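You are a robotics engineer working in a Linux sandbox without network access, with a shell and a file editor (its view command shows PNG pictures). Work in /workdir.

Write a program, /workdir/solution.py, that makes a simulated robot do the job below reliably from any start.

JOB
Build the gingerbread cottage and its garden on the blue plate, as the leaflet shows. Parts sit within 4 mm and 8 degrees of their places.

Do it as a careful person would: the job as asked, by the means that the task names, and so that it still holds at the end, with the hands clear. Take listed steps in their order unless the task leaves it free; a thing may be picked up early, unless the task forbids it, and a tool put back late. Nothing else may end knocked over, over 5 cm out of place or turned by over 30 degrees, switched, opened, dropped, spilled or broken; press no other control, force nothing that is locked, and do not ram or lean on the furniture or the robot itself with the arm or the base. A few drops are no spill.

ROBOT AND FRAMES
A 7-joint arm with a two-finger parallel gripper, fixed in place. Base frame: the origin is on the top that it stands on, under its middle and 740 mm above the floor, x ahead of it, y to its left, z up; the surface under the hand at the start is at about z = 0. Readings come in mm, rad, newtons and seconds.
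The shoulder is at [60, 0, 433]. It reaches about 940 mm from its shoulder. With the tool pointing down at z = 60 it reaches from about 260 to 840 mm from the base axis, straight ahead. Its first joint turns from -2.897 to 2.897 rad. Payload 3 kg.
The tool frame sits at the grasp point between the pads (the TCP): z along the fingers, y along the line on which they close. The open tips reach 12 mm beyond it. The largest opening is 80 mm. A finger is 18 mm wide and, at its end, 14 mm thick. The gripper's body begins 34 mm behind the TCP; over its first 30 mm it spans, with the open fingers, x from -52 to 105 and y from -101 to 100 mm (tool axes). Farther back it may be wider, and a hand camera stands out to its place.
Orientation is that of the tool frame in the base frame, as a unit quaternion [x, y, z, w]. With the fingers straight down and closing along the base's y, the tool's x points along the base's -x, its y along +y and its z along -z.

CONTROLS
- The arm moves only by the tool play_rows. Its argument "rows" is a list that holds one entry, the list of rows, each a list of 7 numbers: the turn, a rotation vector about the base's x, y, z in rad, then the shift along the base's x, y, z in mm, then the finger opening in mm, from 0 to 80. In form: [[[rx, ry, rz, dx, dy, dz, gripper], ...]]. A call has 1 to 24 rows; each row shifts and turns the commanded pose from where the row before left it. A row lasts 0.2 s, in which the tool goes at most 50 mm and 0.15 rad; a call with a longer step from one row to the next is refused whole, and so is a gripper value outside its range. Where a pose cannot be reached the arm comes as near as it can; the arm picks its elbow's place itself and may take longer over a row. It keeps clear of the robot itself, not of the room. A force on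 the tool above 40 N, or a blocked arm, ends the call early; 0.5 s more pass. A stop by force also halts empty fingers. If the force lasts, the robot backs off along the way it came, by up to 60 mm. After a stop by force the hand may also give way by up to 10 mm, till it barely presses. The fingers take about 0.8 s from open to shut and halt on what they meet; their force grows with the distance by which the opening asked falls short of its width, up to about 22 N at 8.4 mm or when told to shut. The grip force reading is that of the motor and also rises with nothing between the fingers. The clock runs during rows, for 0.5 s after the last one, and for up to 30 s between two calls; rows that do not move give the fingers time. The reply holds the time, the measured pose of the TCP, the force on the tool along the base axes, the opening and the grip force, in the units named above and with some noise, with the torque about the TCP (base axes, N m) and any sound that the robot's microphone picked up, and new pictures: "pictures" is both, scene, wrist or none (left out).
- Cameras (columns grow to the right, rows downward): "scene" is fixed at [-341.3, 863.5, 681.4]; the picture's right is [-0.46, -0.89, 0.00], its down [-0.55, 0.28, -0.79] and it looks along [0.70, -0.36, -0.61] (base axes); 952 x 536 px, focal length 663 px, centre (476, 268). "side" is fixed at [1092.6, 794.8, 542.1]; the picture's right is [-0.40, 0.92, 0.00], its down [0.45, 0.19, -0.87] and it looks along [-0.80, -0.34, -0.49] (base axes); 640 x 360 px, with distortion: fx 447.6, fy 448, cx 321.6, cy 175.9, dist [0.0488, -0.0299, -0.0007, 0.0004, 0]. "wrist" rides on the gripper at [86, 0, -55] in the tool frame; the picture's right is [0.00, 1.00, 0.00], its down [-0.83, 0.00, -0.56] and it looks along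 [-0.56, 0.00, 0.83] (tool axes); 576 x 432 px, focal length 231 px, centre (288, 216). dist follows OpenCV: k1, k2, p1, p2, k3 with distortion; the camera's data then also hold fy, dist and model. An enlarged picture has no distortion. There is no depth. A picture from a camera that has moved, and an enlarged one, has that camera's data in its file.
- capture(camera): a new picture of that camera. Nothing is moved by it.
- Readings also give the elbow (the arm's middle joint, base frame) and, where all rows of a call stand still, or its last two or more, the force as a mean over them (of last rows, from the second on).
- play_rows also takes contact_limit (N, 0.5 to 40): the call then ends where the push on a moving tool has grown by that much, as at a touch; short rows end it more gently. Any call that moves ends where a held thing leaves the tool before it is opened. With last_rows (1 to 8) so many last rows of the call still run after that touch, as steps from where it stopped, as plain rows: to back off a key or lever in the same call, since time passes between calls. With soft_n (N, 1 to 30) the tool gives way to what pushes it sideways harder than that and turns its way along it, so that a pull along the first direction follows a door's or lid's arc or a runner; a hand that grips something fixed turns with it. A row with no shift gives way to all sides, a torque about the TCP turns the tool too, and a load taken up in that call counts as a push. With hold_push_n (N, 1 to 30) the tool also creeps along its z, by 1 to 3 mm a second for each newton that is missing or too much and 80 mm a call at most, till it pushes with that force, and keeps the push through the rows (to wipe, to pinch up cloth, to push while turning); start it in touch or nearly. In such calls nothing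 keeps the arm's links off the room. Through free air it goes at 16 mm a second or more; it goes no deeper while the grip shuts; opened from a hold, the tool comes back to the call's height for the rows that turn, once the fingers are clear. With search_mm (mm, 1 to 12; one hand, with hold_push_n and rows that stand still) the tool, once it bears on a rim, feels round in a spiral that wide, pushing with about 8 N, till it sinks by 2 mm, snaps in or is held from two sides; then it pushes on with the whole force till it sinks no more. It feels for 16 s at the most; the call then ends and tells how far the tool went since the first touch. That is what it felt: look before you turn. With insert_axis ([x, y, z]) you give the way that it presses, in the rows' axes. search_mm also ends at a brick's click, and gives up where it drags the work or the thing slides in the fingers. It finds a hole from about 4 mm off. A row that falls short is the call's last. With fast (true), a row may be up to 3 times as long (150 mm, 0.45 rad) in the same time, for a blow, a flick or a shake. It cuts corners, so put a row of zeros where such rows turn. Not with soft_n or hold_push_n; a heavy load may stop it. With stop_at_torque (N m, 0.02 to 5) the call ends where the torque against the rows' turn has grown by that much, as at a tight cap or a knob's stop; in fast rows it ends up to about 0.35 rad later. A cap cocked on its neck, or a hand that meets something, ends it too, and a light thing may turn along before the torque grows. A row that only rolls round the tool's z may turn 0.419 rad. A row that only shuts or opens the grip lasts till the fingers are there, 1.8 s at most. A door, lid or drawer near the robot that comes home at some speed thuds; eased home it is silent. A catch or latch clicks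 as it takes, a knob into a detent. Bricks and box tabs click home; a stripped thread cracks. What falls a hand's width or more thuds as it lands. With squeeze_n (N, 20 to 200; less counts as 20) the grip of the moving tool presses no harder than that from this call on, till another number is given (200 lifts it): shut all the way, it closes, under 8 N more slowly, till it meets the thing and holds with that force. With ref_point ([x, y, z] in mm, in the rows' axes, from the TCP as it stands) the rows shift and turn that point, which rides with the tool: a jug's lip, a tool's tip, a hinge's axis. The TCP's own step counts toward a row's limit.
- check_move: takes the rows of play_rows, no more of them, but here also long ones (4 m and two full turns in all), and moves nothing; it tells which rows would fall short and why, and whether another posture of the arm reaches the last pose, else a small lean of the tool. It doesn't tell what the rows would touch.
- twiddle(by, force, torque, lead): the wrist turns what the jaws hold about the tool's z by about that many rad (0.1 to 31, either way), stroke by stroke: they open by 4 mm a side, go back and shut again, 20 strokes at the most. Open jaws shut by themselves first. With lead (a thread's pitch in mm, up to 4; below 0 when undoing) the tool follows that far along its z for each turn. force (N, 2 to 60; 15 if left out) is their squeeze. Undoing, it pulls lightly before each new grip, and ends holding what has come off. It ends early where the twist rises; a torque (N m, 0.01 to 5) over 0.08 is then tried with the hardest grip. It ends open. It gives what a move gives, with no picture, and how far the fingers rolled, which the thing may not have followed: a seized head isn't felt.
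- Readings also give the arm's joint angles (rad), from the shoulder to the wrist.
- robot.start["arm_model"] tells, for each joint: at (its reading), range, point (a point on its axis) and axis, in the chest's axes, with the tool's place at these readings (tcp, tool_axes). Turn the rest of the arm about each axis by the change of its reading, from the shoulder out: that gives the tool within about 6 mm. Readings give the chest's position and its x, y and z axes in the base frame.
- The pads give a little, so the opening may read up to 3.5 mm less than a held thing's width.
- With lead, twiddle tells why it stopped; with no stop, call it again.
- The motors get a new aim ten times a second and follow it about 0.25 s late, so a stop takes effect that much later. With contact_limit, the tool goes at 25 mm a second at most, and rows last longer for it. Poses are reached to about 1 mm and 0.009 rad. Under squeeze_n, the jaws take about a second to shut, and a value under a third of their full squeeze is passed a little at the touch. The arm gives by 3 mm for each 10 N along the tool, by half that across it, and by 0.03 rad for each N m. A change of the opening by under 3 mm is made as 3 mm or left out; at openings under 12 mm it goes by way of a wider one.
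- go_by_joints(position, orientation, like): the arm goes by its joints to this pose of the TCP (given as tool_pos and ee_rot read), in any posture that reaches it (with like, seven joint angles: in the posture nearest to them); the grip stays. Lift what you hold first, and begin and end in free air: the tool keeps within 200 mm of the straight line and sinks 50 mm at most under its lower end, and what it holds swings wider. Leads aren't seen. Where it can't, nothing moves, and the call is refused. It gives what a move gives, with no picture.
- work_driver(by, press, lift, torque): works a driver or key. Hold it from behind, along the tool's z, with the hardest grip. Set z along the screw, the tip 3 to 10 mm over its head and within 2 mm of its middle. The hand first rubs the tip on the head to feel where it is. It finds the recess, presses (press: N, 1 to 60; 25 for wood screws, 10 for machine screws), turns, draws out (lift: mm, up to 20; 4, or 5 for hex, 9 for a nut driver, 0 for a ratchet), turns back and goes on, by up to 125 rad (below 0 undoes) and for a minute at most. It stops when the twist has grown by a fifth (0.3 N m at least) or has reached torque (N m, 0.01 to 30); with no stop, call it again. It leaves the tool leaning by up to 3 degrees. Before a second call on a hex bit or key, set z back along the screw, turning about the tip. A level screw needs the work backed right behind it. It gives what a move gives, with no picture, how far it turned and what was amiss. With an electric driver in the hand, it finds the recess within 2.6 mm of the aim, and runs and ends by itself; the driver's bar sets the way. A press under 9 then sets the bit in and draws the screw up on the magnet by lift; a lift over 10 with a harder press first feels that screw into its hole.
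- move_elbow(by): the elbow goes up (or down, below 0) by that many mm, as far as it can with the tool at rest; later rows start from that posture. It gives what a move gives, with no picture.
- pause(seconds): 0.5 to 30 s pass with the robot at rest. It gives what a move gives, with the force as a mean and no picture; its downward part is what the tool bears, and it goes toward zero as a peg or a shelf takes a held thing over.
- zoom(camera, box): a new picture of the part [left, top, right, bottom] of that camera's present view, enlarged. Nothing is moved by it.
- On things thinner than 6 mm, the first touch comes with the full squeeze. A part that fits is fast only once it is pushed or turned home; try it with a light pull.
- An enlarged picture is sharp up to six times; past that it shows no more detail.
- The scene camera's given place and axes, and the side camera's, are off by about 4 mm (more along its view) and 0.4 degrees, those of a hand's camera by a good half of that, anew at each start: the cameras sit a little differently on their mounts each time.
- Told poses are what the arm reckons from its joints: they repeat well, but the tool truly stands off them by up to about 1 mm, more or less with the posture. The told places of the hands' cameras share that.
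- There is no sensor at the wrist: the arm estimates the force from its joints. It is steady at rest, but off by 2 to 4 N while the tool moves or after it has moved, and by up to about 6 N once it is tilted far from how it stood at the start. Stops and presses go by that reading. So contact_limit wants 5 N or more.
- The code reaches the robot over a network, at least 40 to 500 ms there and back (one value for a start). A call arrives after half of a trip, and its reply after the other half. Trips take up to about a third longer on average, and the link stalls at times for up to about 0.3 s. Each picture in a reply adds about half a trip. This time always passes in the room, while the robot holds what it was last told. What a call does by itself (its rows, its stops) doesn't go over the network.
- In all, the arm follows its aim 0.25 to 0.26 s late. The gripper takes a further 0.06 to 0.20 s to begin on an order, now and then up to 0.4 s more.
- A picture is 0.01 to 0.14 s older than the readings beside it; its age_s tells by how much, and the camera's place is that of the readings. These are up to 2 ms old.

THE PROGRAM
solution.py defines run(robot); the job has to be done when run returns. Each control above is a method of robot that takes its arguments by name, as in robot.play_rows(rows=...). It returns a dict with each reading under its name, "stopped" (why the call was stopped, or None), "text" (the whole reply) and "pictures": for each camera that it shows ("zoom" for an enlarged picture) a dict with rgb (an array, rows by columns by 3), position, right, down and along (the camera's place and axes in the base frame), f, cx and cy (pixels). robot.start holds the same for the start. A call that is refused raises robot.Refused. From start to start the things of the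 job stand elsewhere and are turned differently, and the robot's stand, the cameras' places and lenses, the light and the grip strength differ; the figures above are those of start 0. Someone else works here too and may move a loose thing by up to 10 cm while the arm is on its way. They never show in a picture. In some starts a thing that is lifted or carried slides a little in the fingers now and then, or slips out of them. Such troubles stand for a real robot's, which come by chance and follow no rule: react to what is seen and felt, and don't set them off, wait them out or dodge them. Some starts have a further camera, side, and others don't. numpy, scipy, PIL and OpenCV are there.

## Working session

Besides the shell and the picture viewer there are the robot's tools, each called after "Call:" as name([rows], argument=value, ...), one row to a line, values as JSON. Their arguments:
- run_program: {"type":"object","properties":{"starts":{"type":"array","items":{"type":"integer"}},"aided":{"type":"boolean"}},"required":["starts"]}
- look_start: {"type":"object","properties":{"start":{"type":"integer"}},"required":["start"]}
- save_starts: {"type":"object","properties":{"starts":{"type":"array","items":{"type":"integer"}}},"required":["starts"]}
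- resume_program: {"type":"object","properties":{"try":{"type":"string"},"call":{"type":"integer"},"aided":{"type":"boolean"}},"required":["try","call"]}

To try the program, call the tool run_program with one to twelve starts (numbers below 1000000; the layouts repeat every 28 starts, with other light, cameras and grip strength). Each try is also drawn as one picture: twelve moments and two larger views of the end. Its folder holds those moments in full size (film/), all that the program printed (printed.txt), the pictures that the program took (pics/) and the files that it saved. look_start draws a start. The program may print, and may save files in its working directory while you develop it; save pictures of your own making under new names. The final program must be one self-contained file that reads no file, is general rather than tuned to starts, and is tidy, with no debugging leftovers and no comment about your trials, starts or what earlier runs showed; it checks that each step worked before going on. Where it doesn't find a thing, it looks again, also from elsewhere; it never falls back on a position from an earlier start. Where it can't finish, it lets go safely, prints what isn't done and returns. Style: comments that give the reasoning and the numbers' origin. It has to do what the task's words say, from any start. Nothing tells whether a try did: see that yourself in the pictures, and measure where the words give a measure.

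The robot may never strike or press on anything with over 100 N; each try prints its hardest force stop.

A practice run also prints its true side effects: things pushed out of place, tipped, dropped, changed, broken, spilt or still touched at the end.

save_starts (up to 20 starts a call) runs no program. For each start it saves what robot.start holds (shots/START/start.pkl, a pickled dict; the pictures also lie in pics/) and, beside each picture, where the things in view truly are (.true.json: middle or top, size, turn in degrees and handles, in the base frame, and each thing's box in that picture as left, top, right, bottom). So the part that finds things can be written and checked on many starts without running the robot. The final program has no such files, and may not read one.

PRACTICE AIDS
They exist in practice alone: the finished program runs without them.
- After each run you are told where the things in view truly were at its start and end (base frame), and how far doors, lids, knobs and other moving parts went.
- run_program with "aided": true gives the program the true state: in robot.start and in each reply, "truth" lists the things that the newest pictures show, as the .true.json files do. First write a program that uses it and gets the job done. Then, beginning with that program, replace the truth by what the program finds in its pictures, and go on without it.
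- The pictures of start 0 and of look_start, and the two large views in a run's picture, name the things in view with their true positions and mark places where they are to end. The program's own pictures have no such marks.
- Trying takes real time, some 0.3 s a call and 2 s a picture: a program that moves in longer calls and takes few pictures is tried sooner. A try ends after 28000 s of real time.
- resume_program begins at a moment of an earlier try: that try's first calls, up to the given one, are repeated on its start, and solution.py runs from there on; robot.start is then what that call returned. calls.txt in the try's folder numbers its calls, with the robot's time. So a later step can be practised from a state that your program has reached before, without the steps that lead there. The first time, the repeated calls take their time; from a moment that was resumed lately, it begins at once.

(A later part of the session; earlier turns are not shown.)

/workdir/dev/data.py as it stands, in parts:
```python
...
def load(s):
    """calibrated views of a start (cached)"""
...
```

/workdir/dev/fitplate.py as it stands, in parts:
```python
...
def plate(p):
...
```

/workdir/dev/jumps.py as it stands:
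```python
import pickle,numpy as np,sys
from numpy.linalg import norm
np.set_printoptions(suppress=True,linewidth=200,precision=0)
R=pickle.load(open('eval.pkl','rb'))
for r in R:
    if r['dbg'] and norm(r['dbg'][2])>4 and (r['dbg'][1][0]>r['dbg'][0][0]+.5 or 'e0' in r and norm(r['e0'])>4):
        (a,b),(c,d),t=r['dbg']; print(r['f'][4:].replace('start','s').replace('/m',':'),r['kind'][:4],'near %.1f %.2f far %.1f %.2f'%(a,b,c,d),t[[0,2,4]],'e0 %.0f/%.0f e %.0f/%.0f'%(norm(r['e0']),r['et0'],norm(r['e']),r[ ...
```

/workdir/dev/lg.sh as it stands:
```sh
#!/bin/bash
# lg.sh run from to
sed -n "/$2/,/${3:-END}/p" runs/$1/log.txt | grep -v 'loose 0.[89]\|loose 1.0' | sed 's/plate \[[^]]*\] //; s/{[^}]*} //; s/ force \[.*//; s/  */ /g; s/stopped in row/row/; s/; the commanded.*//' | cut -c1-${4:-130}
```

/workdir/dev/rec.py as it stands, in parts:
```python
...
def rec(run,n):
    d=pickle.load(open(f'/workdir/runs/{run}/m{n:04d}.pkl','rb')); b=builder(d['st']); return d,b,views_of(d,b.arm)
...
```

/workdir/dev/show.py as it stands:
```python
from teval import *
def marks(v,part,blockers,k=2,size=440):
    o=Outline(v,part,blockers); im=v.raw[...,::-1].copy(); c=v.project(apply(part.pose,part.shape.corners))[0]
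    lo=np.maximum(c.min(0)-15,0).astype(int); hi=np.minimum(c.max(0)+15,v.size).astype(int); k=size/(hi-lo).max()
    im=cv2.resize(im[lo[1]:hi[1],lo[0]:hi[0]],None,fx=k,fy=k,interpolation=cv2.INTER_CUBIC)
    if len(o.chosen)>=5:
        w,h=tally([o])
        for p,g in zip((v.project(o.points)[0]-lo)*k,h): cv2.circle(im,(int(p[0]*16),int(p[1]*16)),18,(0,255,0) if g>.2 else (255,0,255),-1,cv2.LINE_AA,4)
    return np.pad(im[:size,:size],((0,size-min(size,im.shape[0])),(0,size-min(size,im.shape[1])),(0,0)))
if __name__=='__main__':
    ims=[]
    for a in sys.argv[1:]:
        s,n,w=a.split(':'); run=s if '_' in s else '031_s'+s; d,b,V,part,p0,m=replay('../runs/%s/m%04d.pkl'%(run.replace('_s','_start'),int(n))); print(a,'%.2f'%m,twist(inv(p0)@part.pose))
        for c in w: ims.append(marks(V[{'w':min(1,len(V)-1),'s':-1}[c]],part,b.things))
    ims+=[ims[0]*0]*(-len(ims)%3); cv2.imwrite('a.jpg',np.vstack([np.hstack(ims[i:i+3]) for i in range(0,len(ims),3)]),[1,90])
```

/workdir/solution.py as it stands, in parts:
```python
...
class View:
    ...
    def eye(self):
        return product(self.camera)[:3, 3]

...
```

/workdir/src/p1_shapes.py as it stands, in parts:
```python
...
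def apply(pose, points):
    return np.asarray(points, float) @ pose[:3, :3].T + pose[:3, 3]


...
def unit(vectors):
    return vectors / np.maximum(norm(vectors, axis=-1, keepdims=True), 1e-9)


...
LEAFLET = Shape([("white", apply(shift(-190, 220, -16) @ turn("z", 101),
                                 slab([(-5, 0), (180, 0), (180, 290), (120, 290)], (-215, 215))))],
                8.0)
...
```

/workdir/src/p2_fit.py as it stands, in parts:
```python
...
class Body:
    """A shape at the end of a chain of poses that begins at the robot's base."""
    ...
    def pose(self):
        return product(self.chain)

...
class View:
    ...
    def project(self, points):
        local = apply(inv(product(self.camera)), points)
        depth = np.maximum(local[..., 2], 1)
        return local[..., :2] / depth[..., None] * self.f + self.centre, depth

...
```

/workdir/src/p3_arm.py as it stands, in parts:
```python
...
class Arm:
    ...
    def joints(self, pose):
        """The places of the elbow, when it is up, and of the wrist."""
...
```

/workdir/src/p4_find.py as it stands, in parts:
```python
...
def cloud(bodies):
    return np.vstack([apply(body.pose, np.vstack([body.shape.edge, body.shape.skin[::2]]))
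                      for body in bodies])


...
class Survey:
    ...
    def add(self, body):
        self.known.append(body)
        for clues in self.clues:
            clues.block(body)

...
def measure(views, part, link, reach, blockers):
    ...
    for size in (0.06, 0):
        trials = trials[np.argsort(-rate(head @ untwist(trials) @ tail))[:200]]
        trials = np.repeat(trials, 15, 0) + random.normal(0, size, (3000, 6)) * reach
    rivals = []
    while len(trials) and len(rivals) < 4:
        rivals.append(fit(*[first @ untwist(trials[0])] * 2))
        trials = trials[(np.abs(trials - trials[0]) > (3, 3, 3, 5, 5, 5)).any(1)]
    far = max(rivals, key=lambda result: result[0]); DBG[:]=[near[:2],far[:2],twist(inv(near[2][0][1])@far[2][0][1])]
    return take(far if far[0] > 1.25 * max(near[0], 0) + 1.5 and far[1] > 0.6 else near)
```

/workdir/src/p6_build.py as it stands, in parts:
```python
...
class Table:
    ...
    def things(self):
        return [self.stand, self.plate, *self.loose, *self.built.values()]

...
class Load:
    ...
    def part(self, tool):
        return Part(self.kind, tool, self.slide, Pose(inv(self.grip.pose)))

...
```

View /workdir/start0/pics/000_scene.png

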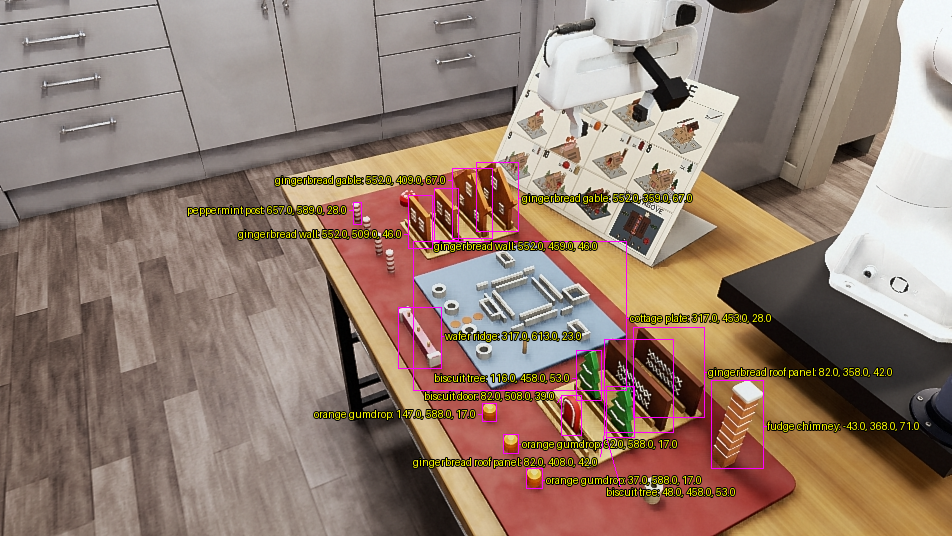

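```bash
cd /workdir/dev; export OMP_NUM_THREADS=1; cat logs.py; time python3 teval.py held '031_*'; python3 jumps.py
```

```text
import sys,pickle,glob,os
src=''.join(open(f).read() for f in sorted(glob.glob('/workdir/src/p[1-9]*.py')))
exec(src,globals())
from layout import true_plate,kit_poses,KIT
def mkview(l,mount,scene,spread=(0,)*6):
    tool=Pose(l['tool'],spread)
    v=View(dict(rgb=l['rgb'],f=l['f'],cx=l['c'][0],cy=l['c'][1]),[tool,mount] if l['cam']=='wrist' else [scene],tool,l['width']); v.rgb=l['rgb'].astype(np.float32); v.tag=l['tag']
    return v
def draw(v,bodies,blockers=(),k=1):
    im=cv2.resize(v.rgb[...,::-1].clip(0,255).astype(np.uint8),None,fx=k,fy=k,interpolation=cv2.INTER_LINEAR)
    for b in bodies:
        o=Outline(v,b,blockers)
        if len(o.chosen):
            for p in v.project(apply(b.pose,b.shape.edge[o.chosen]))[0]*k: im[int(p[1]),int(p[0])]=(0,255,0)
    return im
np.set_printoptions(suppress=True,linewidth=200,precision=2)
held  gable   n 15 match 0.92/0.83 move 1.2/2.1 turn 0.4/0.9 mean [ 0.9 -0.9 -0.1] | slid n9 err 1.2/5.9 tilt 0.4/4.7
held  wall    n 65 match 0.88/0.50 move 1.2/14.4 turn 0.6/4.1 mean [ 0.3 -0.3 -0.2] | slid n21 err 12.9/21.9 tilt 1.7/8.3
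held  roof pa n  9 match 0.77/0.61 move 1.5/13.9 turn 0.5/2.9 mean [-1.8  1.1 -0.6] | slid n6 err 1.6/4.0 tilt 0.2/0.7
held  ridge   n  6 match 0.92/0.89 move 1.3/1.5 turn 0.4/0.7 mean [ 0.1 -1.3  0.2] 
held  gumdrop n  9 match 0.98/0.87 move 0.5/1.1 turn 0.4/1.0 mean [ 0.3 -0.2 -0.5] 
held  chimney n  5 match 0.84/0.80 move 1.9/2.4 turn 0.5/0.5 mean [0.6 0.  0.2] | slid n4 err 1.1/2.6 tilt 0.6/0.8
held  door    n  8 match 0.89/0.84 move 0.2/1.0 turn 0.5/0.7 mean [ 0.2 -0.1 -0.3] | slid n4 err 2.7/11.0 tilt 0.4/4.0
held  tree    n  9 match 0.95/0.64 move 0.7/1.4 turn 0.7/1.7 mean [ 0.2 -0.1 -0.4] | slid n15 err 1.3/3.8 tilt 0.6/5.0
held  post    n 30 match 0.95/0.84 move 0.6/7.6 turn 1.1/4.3 mean [-0.   0.8 -1.3] 
held  stem    n  6 match 0.95/0.90 move 0.4/0.8 turn 0.4/3.4 mean [ 0.3 -0.1  0.9] 
held  cap     n  3 match 0.89/0.87 move 0.4/2.2 turn 0.5/0.9 mean [ 0.7 -0.6  0. ] 
t 0.4 bad: [('s1:0146', 9), ('s1:0233', 14), ('s1:0237', 11), ('s1:0258', 9), ('s1:0299', 11), ('s1:0303', 11), ('s1:0307', 8), ('s1:0311', 9), ('s1:0315', 10), ('s1:0319', 10), ('s1:0330', 16), ('s1:0334', 14), ('s1:0338', 13), ('s1:0342', 2), ('s1:0346', 3), ('s1:0350', 6), ('s1:0361', 9), ('s1:0365', 9), ('s1:0369', 2), ('s1:0373', 1), ('s1:0386', 5), ('s1:0390', 1), ('s1:0396', 4), ('s25:0102', 22), ('s25:0219', 1), ('s25:0445', 1), ('s25:0450', 2), ('s25:0565', 0), ('s25:0788', 1), ('s25:0817', 8)]
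s1:0146 wall near -0.4 0.40 far 5.1 0.70 [ -4.   1. -14.] e0 3/5 e 6/-4
s1:0233 wall near 3.1 0.51 far 7.5 0.65 [-13.  10.   1.] e0 2/-2 e 17/-0
s1:0237 wall near 4.7 0.58 far 7.5 0.67 [-10.  10.   3.] e0 2/-1 e 13/3
s1:0258 wall near 1.5 0.54 far 5.4 0.61 [-8.  8.  3.] e0 1/-1 e 11/3
s1:0262 wall near 2.0 0.50 far 5.6 0.56 [-9.  7.  0.] e0 2/-2 e 1/-0
s1:0266 wall near -0.2 0.51 far 2.5 0.50 [-8.  6. -5.] e0 1/-1 e 1/-0
s1:0299 wall near 1.1 0.51 far 9.5 0.66 [-7.  7. -1.] e0 6/-0 e 16/-1
s1:0303 wall near 1.4 0.51 far 8.2 0.64 [-7.  8. -3.] e0 6/-0 e 17/2
s1:0307 wall near 3.0 0.52 far 7.7 0.61 [-5.  7.  3.] e0 6/0 e 13/-1
s1:0311 wall near 0.3 0.40 far 7.0 0.61 [-5.  9.  4.] e0 6/0 e 13/-2
s1:0315 wall near 0.6 0.48 far 7.3 0.65 [-6.  9.  3.] e0 5/-0 e 14/-3
s1:0319 wall near 2.4 0.57 far 7.1 0.70 [-8.  9.  4.] e0 6/1 e 15/-2
s1:0330 wall near 0.6 0.53 far 6.9 0.61 [-11.  10.  -6.] e0 6/-1 e 22/-8
s1:0334 wall near 1.8 0.54 far 7.7 0.65 [-10.  10.   1.] e0 6/-1 e 20/-1
s1:0338 wall near -0.4 0.52 far 4.7 0.62 [-10.   9.   2.] e0 6/-1 e 19/1
s1:0342 wall near 6.2 0.68 far 6.1 0.61 [-8.  9.  4.] e0 6/-1 e 4/-1
s1:0346 wall near 3.7 0.58 far 3.2 0.57 [-6.  9. -0.] e0 6/-1 e 3/-1
s1:0350 wall near 2.5 0.58 far 6.0 0.76 [-7.  6.  6.] e0 6/-3 e 12/2
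s1:0361 wall near 0.4 0.52 far 9.5 0.70 [-9.  8.  5.] e0 6/-3 e 15/2
s1:0365 wall near -0.5 0.47 far 7.6 0.67 [-9.  8.  5.] e0 6/-4 e 15/2
s1:0369 wall near 3.1 0.51 far 1.7 0.48 [-11.   7.  -5.] e0 6/-3 e 5/-0
s1:0373 wall near 4.4 0.59 far 4.4 0.59 [-7.  9.  5.] e0 7/-4 e 5/-3
s1:0386 wall near 1.1 0.50 far 9.1 0.60 [-7.  3.  7.] e0 8/-8 e 12/1
s1:0390 wall near 0.9 0.45 far 5.9 0.56 [-8.  4.  8.] e0 8/-8 e 8/-7
s1:0396 wall near 2.3 0.48 far 8.1 0.62 [-6.  3. 10.] e0 9/-11 e 12/-0
s25:0067 gabl near 1.2 0.45 far 19.3 0.94 [-0. 15. -0.] e0 15/-0 e 1/-0
s25:0071 gabl near 0.0 0.42 far 17.8 0.90 [-0. 14. -0.] e0 16/-0 e 2/-0
s25:0076 gabl near 5.3 0.55 far 16.4 0.90 [ 1. 13.  1.] e0 15/-0 e 1/-0
s25:0098 gabl near 0.6 0.47 far 15.0 0.83 [ 7. 26.  5.] e0 28/5 e 1/-0
s25:0102 gabl near -0.6 0.40 far 12.3 0.73 [ 2. 21. 12.] e0 28/-2 e 6/-5
s25:0107 gabl near -1.2 0.36 far 14.2 0.86 [ 7. 24.  5.] e0 28/-4 e 1/0
s25:0219 roof near 12.3 0.83 far 12.8 0.82 [-2. -4.  2.] e0 5/0 e 4/0
s25:0445 door near -2.7 0.08 far 0.0 nan [ 5. 23.  0.] e0 4/-0 e 4/-0
s25:0450 door near 2.2 0.59 far 0.8 0.40 [ -5. -24.  20.] e0 9/4 e 11/4
s25:0557 tree near 11.9 0.74 far 19.8 0.94 [ 3. -3. -2.] e0 4/-0 e 1/-1
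s25:0817 post near 6.3 0.82 far 11.3 1.00 [-5.  6.  1.] e0 2/-1 e 6/-0
s25:0822 post near 6.4 0.84 far 9.0 0.97 [-7.  7.  1.] e0 2/0 e 3/1
s3:0066 gabl near 2.8 0.48 far 19.7 0.95 [ 1. 19.  1.] e0 21/-0 e 1/-1
s3:0070 gabl near -0.9 0.42 far 21.0 0.94 [ 0. 19.  1.] e0 21/-1 e 1/-1
s3:0075 gabl near -0.7 0.40 far 15.1 0.89 [ 1. 19.  1.] e0 21/-1 e 1/-0
s3:0166 wall near 12.8 0.84 far 15.8 0.83 [-2.  3.  2.] e0 1/-0 e 1/-0
s3:1167 chim near 9.2 0.72 far 10.6 0.76 [-2.  4.  4.] e0 3/0 e 3/1
s6:0245 roof near 5.8 0.59 far 9.4 0.68 [-11.   7.  -2.] e0 1/1 e 15/1
s6:0249 roof near 4.2 0.58 far 6.9 0.67 [-11.   8.  -2.] e0 1/0 e 15/-1
s6:0253 roof near 5.8 0.61 far 8.3 0.66 [-11.   9.  -3.] e0 1/0 e 1/0
s6:0719 tree near 4.3 0.52 far 19.7 0.93 [  5.  -2. -20.] e0 4/21 e 2/1
s6:0723 tree near 3.4 0.55 far 16.6 0.89 [  5.  -1. -20.] e0 4/-20 e 1/-0
s6:0727 tree near 3.2 0.58 far 16.1 0.91 [  5.  -2. -20.] e0 4/-19 e 2/0
s6:0735 tree near 4.6 0.53 far 18.4 0.86 [  5.  -1. -20.] e0 4/-21 e 1/-1
s6:0739 tree near 3.3 0.54 far 14.7 0.89 [  5.  -1. -20.] e0 4/-21 e 1/-1
s6:0743 tree near 2.4 0.52 far 14.7 0.85 [  5.  -2. -20.] e0 4/-21 e 1/-1
s6:0751 tree near 6.7 0.58 far 17.9 0.92 [  5.  -2. -20.] e0 4/-21 e 1/-1
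s6:0755 tree near 2.3 0.47 far 17.5 0.91 [  5.  -2. -20.] e0 4/-21 e 1/-0
s6:0759 tree near 3.7 0.57 far 15.3 0.90 [  5.  -2. -19.] e0 4/-21 e 0/-1
real	0m51.383s
user	1m34.891s
sys	0m4.649s
```

```bash
cd /workdir/dev; export OMP_NUM_THREADS=1; sed -i 's/far\[0\] > 1.25 \* max(near\[0\], 0) + 1.5 and far\[1\] > 0.6/far[0] > max(near[0] + 4, 11) and far[1] > 0.72/' ../src/p4_find.py; python3 show.py 1:233:ws 6:245:ws 25:817:ws
```

```text
1:233:ws 0.51 [-1.78 -0.39  1.68 -0.41  1.01  0.37]
6:245:ws 0.59 [-0.33  0.11  0.21  0.13 -0.33  0.39]
25:817:ws 1.00 [ 0.46 -0.18 -7.6  -0.26 -2.6  -0.  ]
```

View /workdir/dev/a.jpg

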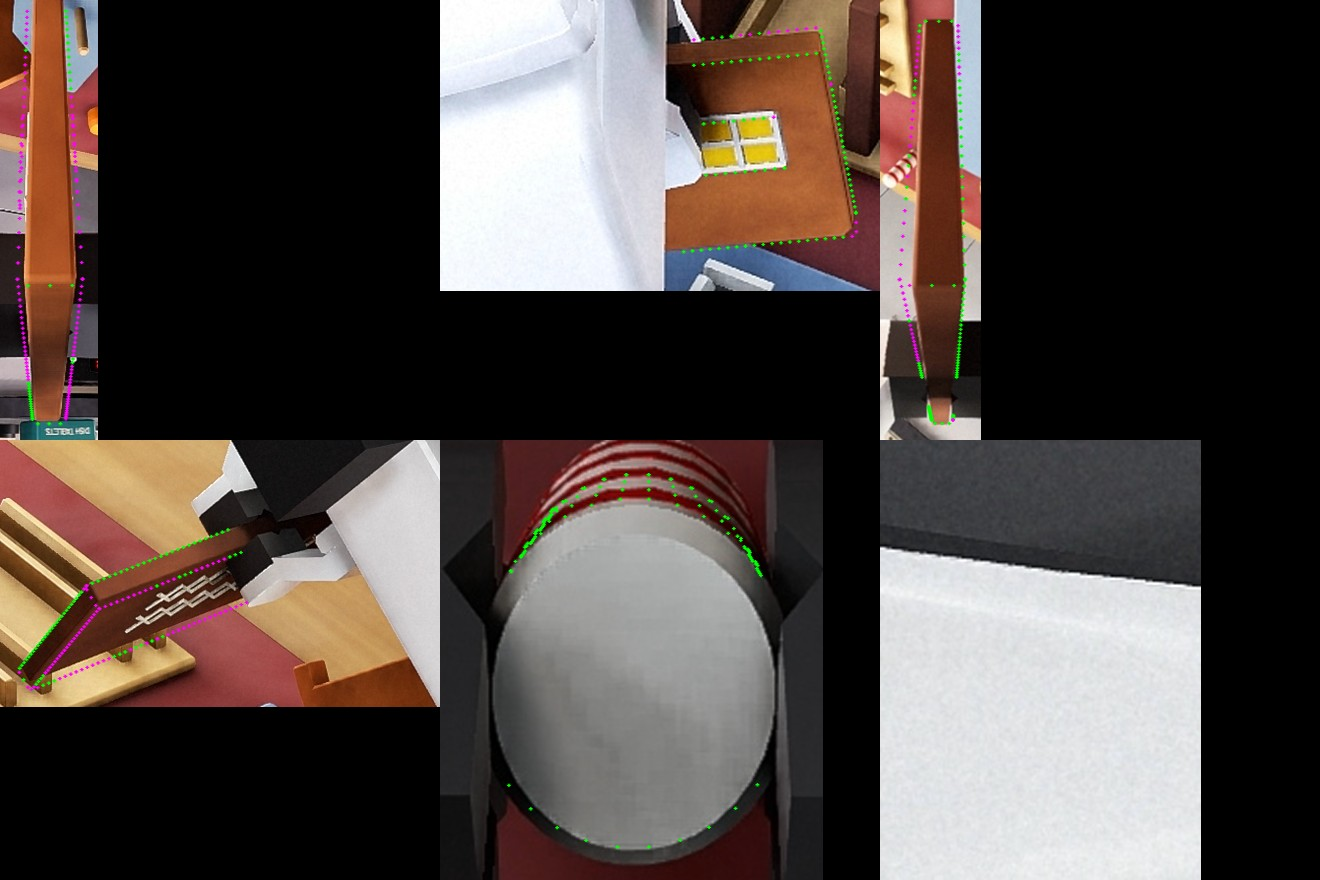

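```bash
cd /workdir; python3 - <<'E'
import json,glob,collections
S=collections.defaultdict(set)
for f in glob.glob('shots/*/pics/*scene*.true.json'):
    d=json.load(open(f)); T=d['things'] if isinstance(d,dict) else d
    for t in T: S[t['name']].add(tuple(t['size']))
print(len(glob.glob('shots/*')))
for k,v in S.items():
    if len(v)<60 and any(w in k for w in('wall','roof','gable','tree','door','post','chim')): print(k,sorted(v)[:8])
print(T[0])
E
for r in 029_start2 029_start3 029_start4 029_start5 030_start1 030_start3 030_start6 031_start1 031_start3 031_start6 031_start25; do echo $r $(grep 'grip 0 ' runs/$r/log.txt | head -7 | sed 's/.*-> //; s/ force.*//; s/ /\//'); done
```

```text
28
gingerbread gable [(144.0, 8.0, 108.0)]
gingerbread wall [(77.0, 8.0, 66.0)]
gingerbread roof panel [(120.0, 8.0, 58.0)]
biscuit door [(30.0, 8.0, 51.0)]
biscuit tree [(48.0, 8.0, 80.0)]
fudge chimney [(24.0, 24.0, 126.0)]
peppermint post [(12.0, 12.0, 40.0)]
{'name': 'cottage plate', 'centre': [277.0, 450.0, 28.0], 'size': [270.0, 226.0, 40.0], 'yaw': -179.0, 'tilt': 0, 'foot_top_z': [8.0, 48.0], 'box': [391, 189, 566, 350]}
029_start2 7.4/20.0 7.5/19.6 7.0/19.8 6.7/20.1 6.2/20.6 6.2/20.1 9.9/20.1
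029_start3 6.9/24.4 7.1/22.5 6.7/22.3 6.4/22.6 6.7/22.4 6.9/23.1 10.6/17.7
029_start4 7.4/21.4 7.3/18.9 6.9/18.7 7.0/19.0 7.1/18.7 6.9/18.9 10.4/17.3
029_start5 7.5/21.0
030_start1
030_start3
030_start6
031_start1 7.2/20.4 7.6/18.7 7.2/14.7 6.8/19.0 6.1/15.7
031_start3 7.4/17.1 7.4/23.0 7.1/24.0 6.9/22.6 6.7/23.3 10.6/17.0 10.6/18.1
031_start6 7.2/17.8 6.7/23.8 7.0/25.7 6.8/23.1 5.9/19.4 6.3/19.2
031_start25 7.1/21.8 6.8/25.8 6.8/27.0 6.5/25.3 7.5/20.4 7.5/28.7 10.5/20.2
```

```bash
cd /workdir/dev; export OMP_NUM_THREADS=1; python3 - <<'E'
import pickle,numpy as np
R=pickle.load(open('eval.pkl','rb'))
import collections
for k in('wall','roof panel'):
  for s in ('start1/','start3/','start6/','start25/'):
    print(k,s,' '.join('%d:%.2f'%(int(r['f'][-4:]),r['dbg'][0][1] if r['dbg'] else r['m']) for r in R if r['kind']==k and s in r['f'])[:230])
E
../dev/lg.sh >/dev/null 2>&1; cd ..; dev/lg.sh 031_start1 'STEP 2' 'STEP 4' 110 | grep -v CHECK | head -60
```

```text
wall start1/ 124:0.94 128:0.97 132:0.97 136:0.87 140:0.93 146:0.40 167:0.84 171:0.92 175:0.92 179:0.79 184:0.89 188:0.94 200:0.89 204:0.94 208:0.86 212:0.93 216:0.88 220:0.70 233:0.51 237:0.58 241:0.68 245:0.63 258:0.54 262:0.50 266:0.51 299:0
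wall start3/ 125:0.91 129:0.90 133:0.92 137:0.95 141:0.95 145:0.82 166:0.84 170:0.85 174:0.86 178:0.94 182:0.94 186:0.86
wall start6/ 125:0.90 129:0.92 133:0.93 137:0.90 141:0.82 145:0.91 165:0.80 169:0.78 173:0.85 177:0.88 181:0.90 185:0.92 196:0.79 200:0.80 204:0.80 208:0.82 212:0.91 217:0.91
wall start25/ 128:0.87 132:0.89 136:0.93 140:0.95 144:0.91 149:0.85 170:0.70 174:0.69 178:0.76 182:0.80 186:0.84 191:0.90
roof panel start1/ 
roof panel start3/ 207:0.83 211:0.88 216:0.88
roof panel start6/ 245:0.59 249:0.58 253:0.61 274:0.77 278:0.77 282:0.73
roof panel start25/ 211:0.83 215:0.85 219:0.83 239:0.74 243:0.76 248:0.74
109 147 STEP 2 wall real 224
110 147 plan g0 seat 0.6s
119 161 grip 0 -> 7.2 14.7
124 167 held 0.92 0.65 sl [-0.5 1.9] part [-1.1 0.1 2.3 -0.1 -0.4 -0.3] ERR! [ 1. -3. 2.] tilt 1/0
128 170 held 0.92 0.70 sl [-0.8 1.7] part [-1.5 0. 2.8 -0. -0.3 -0.2] ERR! [ 2. -3. 3.] tilt 1/0
132 174 held 0.90 0.79 sl [-1.3 1.3] part [-5.7 0. 3.3 0. -1.5 0. ] ERR! [ 3. -7. 2.] tilt 1/1
136 177 held 0.92 0.73 sl [-1.2 1.4] part [-6.3 0.2 3. -0.4 -0.8 -0.2] ERR! [ 1. -9. 2.] tilt 2/1
140 181 held 0.85 0.69 sl [-0.9 0.9] part [-6.6 0.1 4. -0.3 -1.7 -0.1] ERR! [ 1. -9. 4.] tilt 1/1
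142 185 move err [-0.9 -0.3 1.8] [0. 0.1 0.3] w 7.2 14.8
146 186 held 0.93 0.50 sl [-0.2 -0.2] part [-6. 0.1 3.7 0.6 -3.8 0.2] ERR! [-0. -5. 3.] tilt 7/2
147 189 grip 16 -> 16.0 0.2
151 191 built 0.91 0.87 sl [-0.6 0.2] part [ 0.4 -1. -0.2 -0.4 -0.6 -0.3] ERR [-0. 0. -1.] tilt 0/1
151 191 STEP 3 wall real 296
152 191 plan g0 seat 0.6s
161 206 grip 0 -> 6.8 19.0
167 213 held 0.90 0.66 sl [-0.5 0.3] part [-8.4 -0. 5.6 0.1 0.3 -0. ] ERR! [ 5. -10. 5.] tilt 0/0
171 217 held 0.89 0.63 sl [-0. 0.8] part [-8.3 0. 5.7 0.1 0.6 -0.1] ERR! [ 5. -10. 4.] tilt 0/1
175 221 held 0.87 0.60 sl [-0.6 0.4] part [-8.4 -0. 5.8 0.3 0.6 -0.1] ERR! [ 4. -10. 5.] tilt 1/0
179 224 held 0.90 0.54 sl [-0.8 0.6] part [-8.7 -0. 5.4 0.1 1. -0.1] ERR! [ 1. -11. 4.] tilt 1/0
184 229 held 0.81 0.67 sl [-0.3 0.2] part [-8.6 -0.1 5.6 0.7 -0.1 -0.1] ERR! [ 0. -11. 4.] tilt 2/1
185 232 STOP play_rows row 5: touch [0.1, 3.1, 2.1] [233.4, 424.2, 88.0] 6.8 18.5
185 232 move err [ 0.2 1.7 14.6] [ 0.5 -0.8 0.2] w 6.8 18.5
188 232 held 0.83 0.60 sl [-0.4 0.4] part [-8.5 -0. 5.3 0.2 -0.9 0. ] ERR! [ -0. -11. 4.] tilt 2/2
188 232 TROUBLE wall it did not go in [44.1 23.9 71.6]
192 237 move err [ 0.1 -1.7 -1.4] [-0.1 0.1 0. ] w 6.8 18.4
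200 245 held 0.78 0.69 sl [-0.7 -0.4] part [-9. 0. 5.8 0.1 -0.6 -0.1] ERR! [ 5. -9. 6.] tilt 0/0
204 249 held 0.76 0.63 sl [-0.8 0.6] part [-8.7 -0. 5.5 0.1 -0.6 -0.1] ERR! [ 4. -9. 5.] tilt 1/0
208 253 held 0.73 0.63 sl [-0.9 0.4] part [-8.7 -0. 5.5 0.1 -0.6 -0. ] ERR! [ 5. -9. 5.] tilt 1/0
212 256 held 0.78 0.57 sl [-1. 0.6] part [-9.1 -0. 5.3 0.2 -0.8 -0. ] ERR! [ -0. -10. 5.] tilt 0/0
216 259 held 0.84 0.65 sl [-0.4 0.1] part [-9. -0.1 5.5 0.7 -0.4 -0.1] ERR! [ 0. -11. 5.] tilt 1/1
217 263 STOP play_rows row 7: touch [-0.5, 2.1, 3.2] [232.6, 424.0, 86.0] 6.5 23.9
217 263 move err [-0.6 2.2 12.5] [-0. -0. -0.] w 6.5 23.9
220 263 held 0.84 0.71 sl [-0.2 0.4] part [-20.3 0.4 3. 1.8 9.8 0.3] ERR! [ 0. -18. 0.] tilt 2/10
220 263 TROUBLE wall it did not go in [44.9 24.1 69.7]
224 268 move err [ 1.8 -2.5 -1.9] [-0. -0. -0.] w 6.1 23.5
226 271 move err [ 1.9 -2.2 -2.4] [-0.2 0.4 -0.1] w 6.1 23.9
227 273 move err [ 1.3 -1.9 -1.8] [ 0. -0. -0.1] w 6.1 23.9
233 278 held 0.79 0.56 sl [-0.4 0.8] part [-20.2 0.4 3.8 1.9 10.3 0.3] ERR! [ 9. -17. -2.] tilt 8/1
237 282 held 0.78 0.52 sl [-0.3 0.6] part [-20.2 0.4 3.5 1.6 9.8 0.2] ERR! [ 9. -16. -2.] tilt 9/1
241 285 held 0.80 0.41 sl [-0.6 1.2] part [-20.4 0.4 4.1 2.4 10.1 0.2] ERR! [ 8. -16. -2.] tilt 9/1
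245 288 held 0.84 0.45 sl [-0.7 1.5] part [-19.1 0.3 6.4 1.7 9.1 0.2] ERR! [ 0. -19. 0.] tilt 9/1
246 292 STOP play_rows row 4: touch [-0.9, -0.5, 3.3] [234.0, 411.4, 93.9] 6.1 23.5
246 292 move err [-0.2 0. 5.6] [0.5 0. 0.2] w 6.1 23.5
246 292 TROUBLE wall row 4: the force on the tool changed by as much a [43.7 36.6 77.3]
258 308 held 0.96 0.47 sl [-0.3 0.8] part [-19.3 0.2 7.5 1.6 8.5 0.2] ERR! [-13. -14. 2.] tilt 8/1
262 310 held 0.92 0.43 sl [-0.4 1.2] part [-18.5 0.1 8.3 1.1 6.3 0. ] ERR! [-13. -14. 3.] tilt 7/2
263 314 move err [-0.3 -0.6 0.1] [-0.2 -0.2 0.1] w 6.1 23.1
266 314 held 0.89 0.42 sl [-0.5 1.4] part [-17.4 0.2 9.5 0.1 5.9 0.1] ERR! [-12. -14. 5.] tilt 5/1
267 317 grip 16 -> 16.0 0.1
271 318 built 0.85 0.48 sl [-0.4 0.1] part [-0.1 0.6 -0.3 0.6 0.2 0.4] ERR! [-11. -14. -0.] tilt 0/1
271 318 TROUBLE wall it is not where it was put [358.3 -76.5 91. ]
284 330 review dropped []
284 330 seek 1 missing [] 8s ('wall', [347.0, -90.0, -9.0], 'ERR [-1. -1. 1.] tilt 0/0')
285 330 plan g0 seat 5.0s
287 346 ELBOW {'by': 191.09707748285848}
289 347 loose 0.61 [ 0.6 1. -0.1 0.8] ERR [-1. -2. 1.] tilt 0/0
291 350 loose 0.67 [ 2.3 2.9 -0.3 -0.2] ERR! [-4. -4. 1.] tilt 0/0
293 352 loose 0.76 [ 2.1 3.1 -0.1 -0.3] ERR! [-6. -8. 1.] tilt 0/0
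294 355 grip 0 -> 6.1 15.7
299 361 held 0.77 0.57 sl [-0.1 0.8] part [-4.6 0.4 3.5 0.2 -3.1 -0.9] ERR! [ 6. -10. 3.] tilt 0/3
```

```bash
cd /workdir/dev; export OMP_NUM_THREADS=1; ls ../runs/031_start1 | grep -v '^[mvs][0-9]\|^state'; python3 - <<'E'
from rec import *
ims=[]
for run,n in [('031_start1',124),('031_start1',167),('031_start1',208),('031_start1',220),('031_start1',233),('031_start1',299),('031_start3',207),('031_start6',245),('031_start6',274),('031_start25',211),('031_start25',239)]:
    d,b,V=rec(run,n); v=V[1]; b.load.slide.value=np.eye(4); part=b.load.part(v.tool)
    C=part.shape.corners; c=apply(part.pose,C); px,dep=v.project(c); k=np.argmin(dep); m=px[k]
    # near corner centre
    loc=C[k]*(1,0,1); m=v.project(apply(part.pose,[loc]))[0][0]; s=v.f/dep[k]
    M=np.array([[10/s,0,60-m[0]*10/s],[0,10/s,200-m[1]*10/s]])
    im=cv2.warpAffine(v.raw[...,::-1].copy(),M,(120,400),flags=cv2.INTER_CUBIC)
    for x in (20,100): im[::6,x]=(0,255,0)
    cv2.putText(im,'%.1f'%d['st']['width'],(30,20),0,.6,(255,255,0),2)
    ims.append(im)
cv2.imwrite('a.jpg',np.hstack(ims))
E
```

```text
calls.txt
film
film.png
log.txt
pics
printed.txt
solution.py
```

View /workdir/dev/a.jpg

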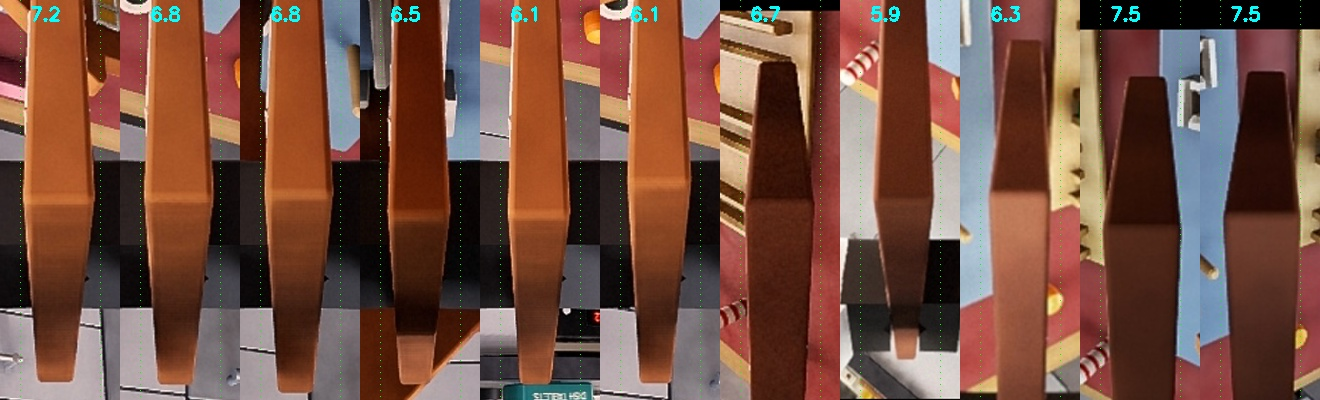

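```bash
cd /workdir; grep -h ' pinch ' runs/029*/log.txt runs/031*/log.txt | sed 's/^ *[0-9]* *[0-9]* *pinch//' | awk '{n=split($NF,a,"/"); k=(a[1]<9)?"thin":(a[1]<13)?"ridge":(a[1]<18)?"gum":(a[1]<22)?"19":"wide"; s[k]=s[k]" "$1":"$NF} END{for(k in s) print k,s[k]}'; grep -h 'pinch' runs/031_start3/log.txt | head
```

```text
gum  3:17.4/4.0 3:17.1/1.5 3:17.1/1.8 3:17.0/3.6 3:17.5/4.2 3:17.0/2.3 3:17.4/3.7 6:17.1/2.0 3:16.9/2.3 3:17.3/5.1 3:17.3/3.5 3:17.3/3.9
ridge  3:11.8/2.1 3:11.7/2.6 12:11.9/2.4 3:11.9/2.3 3:11.9/2.4
19  6:19.8/1.7 6:19.8/2.0 3:19.6/1.8 3:19.3/3.2 3:19.7/2.1 3:19.6/3.0 3:19.4/3.4 3:19.4/4.1 3:19.6/3.4 3:19.3/3.3 3:19.6/2.2
wide  3:29.9/1.7 3:34.7/1.9 12:29.9/3.1 3:35.0/1.9 6:30.0/2.2 21:34.9/1.8 3:29.9/1.7 12:29.9/3.0 12:35.0/1.6 6:29.9/3.5
thin  20:8.0/1.8 14:8.0/2.2 18:8.1/3.7 10:8.1/4.3 18:8.0/2.7 16:8.0/2.5 20:8.2/4.6 14:8.2/3.5 18:8.1/3.3 12:8.1/2.8 8:8.1/2.9 14:7.9/4.4 10:7.9/4.1
1153  677  pinch 3 25.5 21.4 19.6/3.4
1193  729  pinch 12 29.9 36.1 32.0 29.9/3.0
1242  797  pinch 18 15.2 8.5 15.4 8.1/3.3
1281  853  pinch 12 15.4 8.5 15.4 8.1/2.8
1313  902  pinch 8 15.2 8.5 14.5 8.1/2.9
1459 1098  pinch 3 25.3 21.4 19.3/3.3
1498 1149  pinch 12 35.4/0.5 41.4 37.5 35.0/1.6
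```

```bash
cd /workdir; grep -n 'leant' runs/031_start25/log.txt | head -3; dev/lg.sh 031_start25 'STEP 14' 'STEP 18' 150 | grep -v 'CHECK\|held\|grip ' | head -24; python3 - <<'E'
import pickle,numpy as np
d=pickle.load(open('/workdir/shots/25/start.pkl','rb'))
m=d['arm_model']; print({k:np.round(v,2).tolist() for k,v in m.items() if k in('at','range','point','axis')}); print(d['joint angles'],d['chest position'])
E
```

```text
222:604  860 TEXT ['the forearm leant on something, up to 12 N', 'heard: crash, thud, thud, thud']
224:606  862 TEXT ['the forearm leant on something, up to 20 N', 'heard: thud']
225:607  864 TEXT ['the forearm leant on something, up to 15 N']
570 806 STEP 14 post real 1083
571 806 plan g0 seat 2.4s
574 815 ELBOW {'by': 31.2240406678726}
591 841 STOP play_rows row 8: touch [0.2, 0.2, 2.4] [693.6, 88.5, 53.2] 10.5 20.1
591 841 move err [-0.4 -0.7 3.6] [ 0.1 -0. -0.1] w 10.5 20.1
599 847 built 0.91 0.75 sl [-0.2 -1.4] part [ 0.4 0.1 0.7 0.1 0.2 -0. ] ERR! [ 216. -158. -9.] tilt 0/0
599 847 STEP 15 post real 1147
600 847 plan g1 seat 2.3s
603 858 ELBOW {'by': 133.71591702892215}
604 860 TEXT ['the forearm leant on something, up to 12 N', 'heard: crash, thud, thud, thud']
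606 862 TEXT ['the forearm leant on something, up to 20 N', 'heard: thud']
607 864 TEXT ['the forearm leant on something, up to 15 N']
607 864 move err [0.9 2.3 2.3] [0.3 0.1 0.1] w 26.5 0.0
609 867 TEXT ['the forearm leant on something, up to 34 N']
613 876 TEXT ['the forearm leant on something, up to 6 N']
621 886 move err [0.2 1. 1.1] [-0. 0.3 0.1] w 10.2 20.0
630 892 built 0.60 0.93 sl [ 0.1 -0.4] part [ 0.2 -0.2 0.3 -0.6 -0.3 -0. ] ERR! [ 248. -189. -9.] tilt 0/1
630 892 STEP 16 post real 1235
631 892 plan g1 seat 2.4s
638 907 TEXT ['the forearm leant on something, up to 20 N']
639 909 TEXT ['the forearm leant on something, up to 18 N']
639 909 move err [2.3 0.9 6.1] [0.3 0.3 0.2] w 26.2 0.1
639 909 TROUBLE post the arm fell short [-283.7 -137.5 33.6]
642 912 TEXT ['the forearm leant on something, up to 16 N']
{'at': [-0.43, 0.17, 0.15, 2.39, -0.05, 0.58, -0.25], 'range': [[-2.86, 2.86], [-1.73, 1.73], [-2.86, 2.86], [0.1, 3.04], [-2.86, 2.86], [-0.58, 3.12], [-3.65, 2.08]], 'point': [[60.0, 0.0, 0.0], [60.0, 0.0, 0.0], [109.8, -22.9, 311.2], [187.8, -45.7, 297.1], [456.8, -118.0, 20.2], [456.8, -118.0, 20.2], [542.1, -139.8, -86.8]], 'axis': [[0.0, 0.0, 1.0], [0.42, 0.91, 0.0], [0.16, -0.07, 0.98], [0.28, 0.96, 0.03], [0.53, -0.13, -0.84], [0.25, 0.97, -0.0], [0.0, -0.0, -1.0]]}
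[-0.431, 0.175, 0.147, 2.393, -0.047, 0.576, -0.248] [-0.2, 0.0, 433.0]
```

```bash
cd /workdir; dev/lg.sh 031_start6 'STEP 12' 'STEP 13' 150 | grep -v 'held\|grip ' | cut -c1-140 | awk '{k=$3$4; if(k==p&&$3=="CHECK"){c++;next} if(c)print "...",c; c=0; p=k; print}' | head -24
```

```text
652 977 STEP 12 tree real 1392
653 977 plan g0 seat 0.5s
675 1007 pinch 14 15.1 8.5 14.4 7.9/4.4
685 1019 move err [-0.1 0.5 0. ] [-0. 0.1 0.1] w 8.1 3.5
693 1024 built 0.91 0.92 sl [0.1 0.7] part [ 0.1 -0.2 -0.7 0.1 -0.5 -0.6] ERR [-1. 0. -1.] tilt 0/0
693 1024 STEP 13 tree real 1452
```

```bash
cd /workdir/dev; export OMP_NUM_THREADS=1; ls ../runs/031_start25/m06[01]*; python3 - <<'E'
from rec import *
for n in (605,608):
    d,b,V=rec('031_start25',n); a=b.arm; e,w=a.joints(a.pose); print('tcp',a.pose[:3,3],'z',a.pose[:3,2],'elbow',a.elbow,'ideal',e,'wrist',w)
    side=unit(np.cross(w-a.elbow,a.pose[:3,2])); f=unit(w-a.elbow)
    for t in b.things[2:]+[Body(LEAFLET,*b.plate.chain)]:
        P=cloud([t]); sp=np.linspace(a.elbow,w,20); D=norm(P[:,None]-sp,axis=2); i,j=np.unravel_index(D.argmin(),D.shape)
        if D.min()<130: print('  ',getattr(t,'kind','leaflet'),'%.0f'%D.min(),'along',round((P[i]-w)@f),'side',round((P[i]-w)@side),'z',round(P[i,2]))
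E
cd ..; dev/lg.sh 031_start6 'STEP 13' 'STEP 14' 150 | grep -v 'held\|grip ' | cut -c1-140 | awk '{k=$3; if(k==p&&$3=="CHECK"){c++;next} if(c)print "...",c; c=0; p=k; print}' | head -24
```

```text
../runs/031_start25/m0605.pkl
../runs/031_start25/m0608.pkl
../runs/031_start25/m0610.pkl
../runs/031_start25/m0616.pkl
tcp [803.79  42.56  86.34] z [ 0.45 -0.54 -0.71] elbow [344.1 154.  480.9] ideal [372.34  56.29 510.97] wrist [638.09 104.15 225.42]
   gable 108 along 41 side 85 z 124
   roof panel 103 along 54 side 74 z 125
   roof panel 113 along 27 side 105 z 125
   ridge 97 along 40 side 79 z 133
   gumdrop 109 along 3 side 74 z 149
   gumdrop 87 along 15 side 71 z 152
tcp [820.33  25.58  64.11] z [ 0.46 -0.54 -0.71] elbow [356.  136.9 454. ] ideal [379.82  46.65 481.4 ] wrist [654.02  86.61 202.72]
   gable 94 along 11 side 85 z 124
   wall 127 along 57 side 89 z 82
   roof panel 85 along 24 side 75 z 125
   roof panel 107 along -1 side 106 z 124
   ridge 84 along 10 side 79 z 133
   gumdrop 122 along -43 side 74 z 148
   gumdrop 98 along -26 side 72 z 148
   gumdrop 79 along -15 side 70 z 152
693 1024 STEP 13 tree real 1452
694 1024 plan g0 seat 0.6s
713 1052 pinch 10 14.2 8.5 14.4 7.9/4.1
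724 1067 STOP play_rows row 5: touch [0.7, -2.1, 1.0] [518.8, 306.6, 88.5] 7.9 3.6
724 1067 move err [ 0.3 -0.5 12.2] [ 0.5 -0.3 0. ] w 7.9 3.6
727 1067 TROUBLE tree it did not go in [-95.7 40.5 71.8]
740 1079 STOP play_rows row 4: touch [1.7, -2.0, 1.3] [517.9, 307.0, 89.9] 7.9 3.8
740 1079 move err [-0.7 -0. 13.6] [ 0.2 -0.3 -0.3] w 7.9 3.8
743 1079 TROUBLE tree it did not go in [-95.1 40.3 73.5]
756 1091 STOP play_rows row 3: touch [0.5, -0.8, 0.1] [519.4, 307.4, 90.8] 7.9 3.4
756 1091 move err [ 0.5 0.4 14.7] [0.2 0. 0.1] w 7.9 3.4
759 1091 TROUBLE tree it did not go in [-96.3 39.6 74. ]
763 1095 TROUBLE tree there is no room for it [-95.2 39.8 114.4]
765 1095 FAILED there is no room for it
765 1095 FAILED there is no room for it
767 1095 END real 1577 built 6
```

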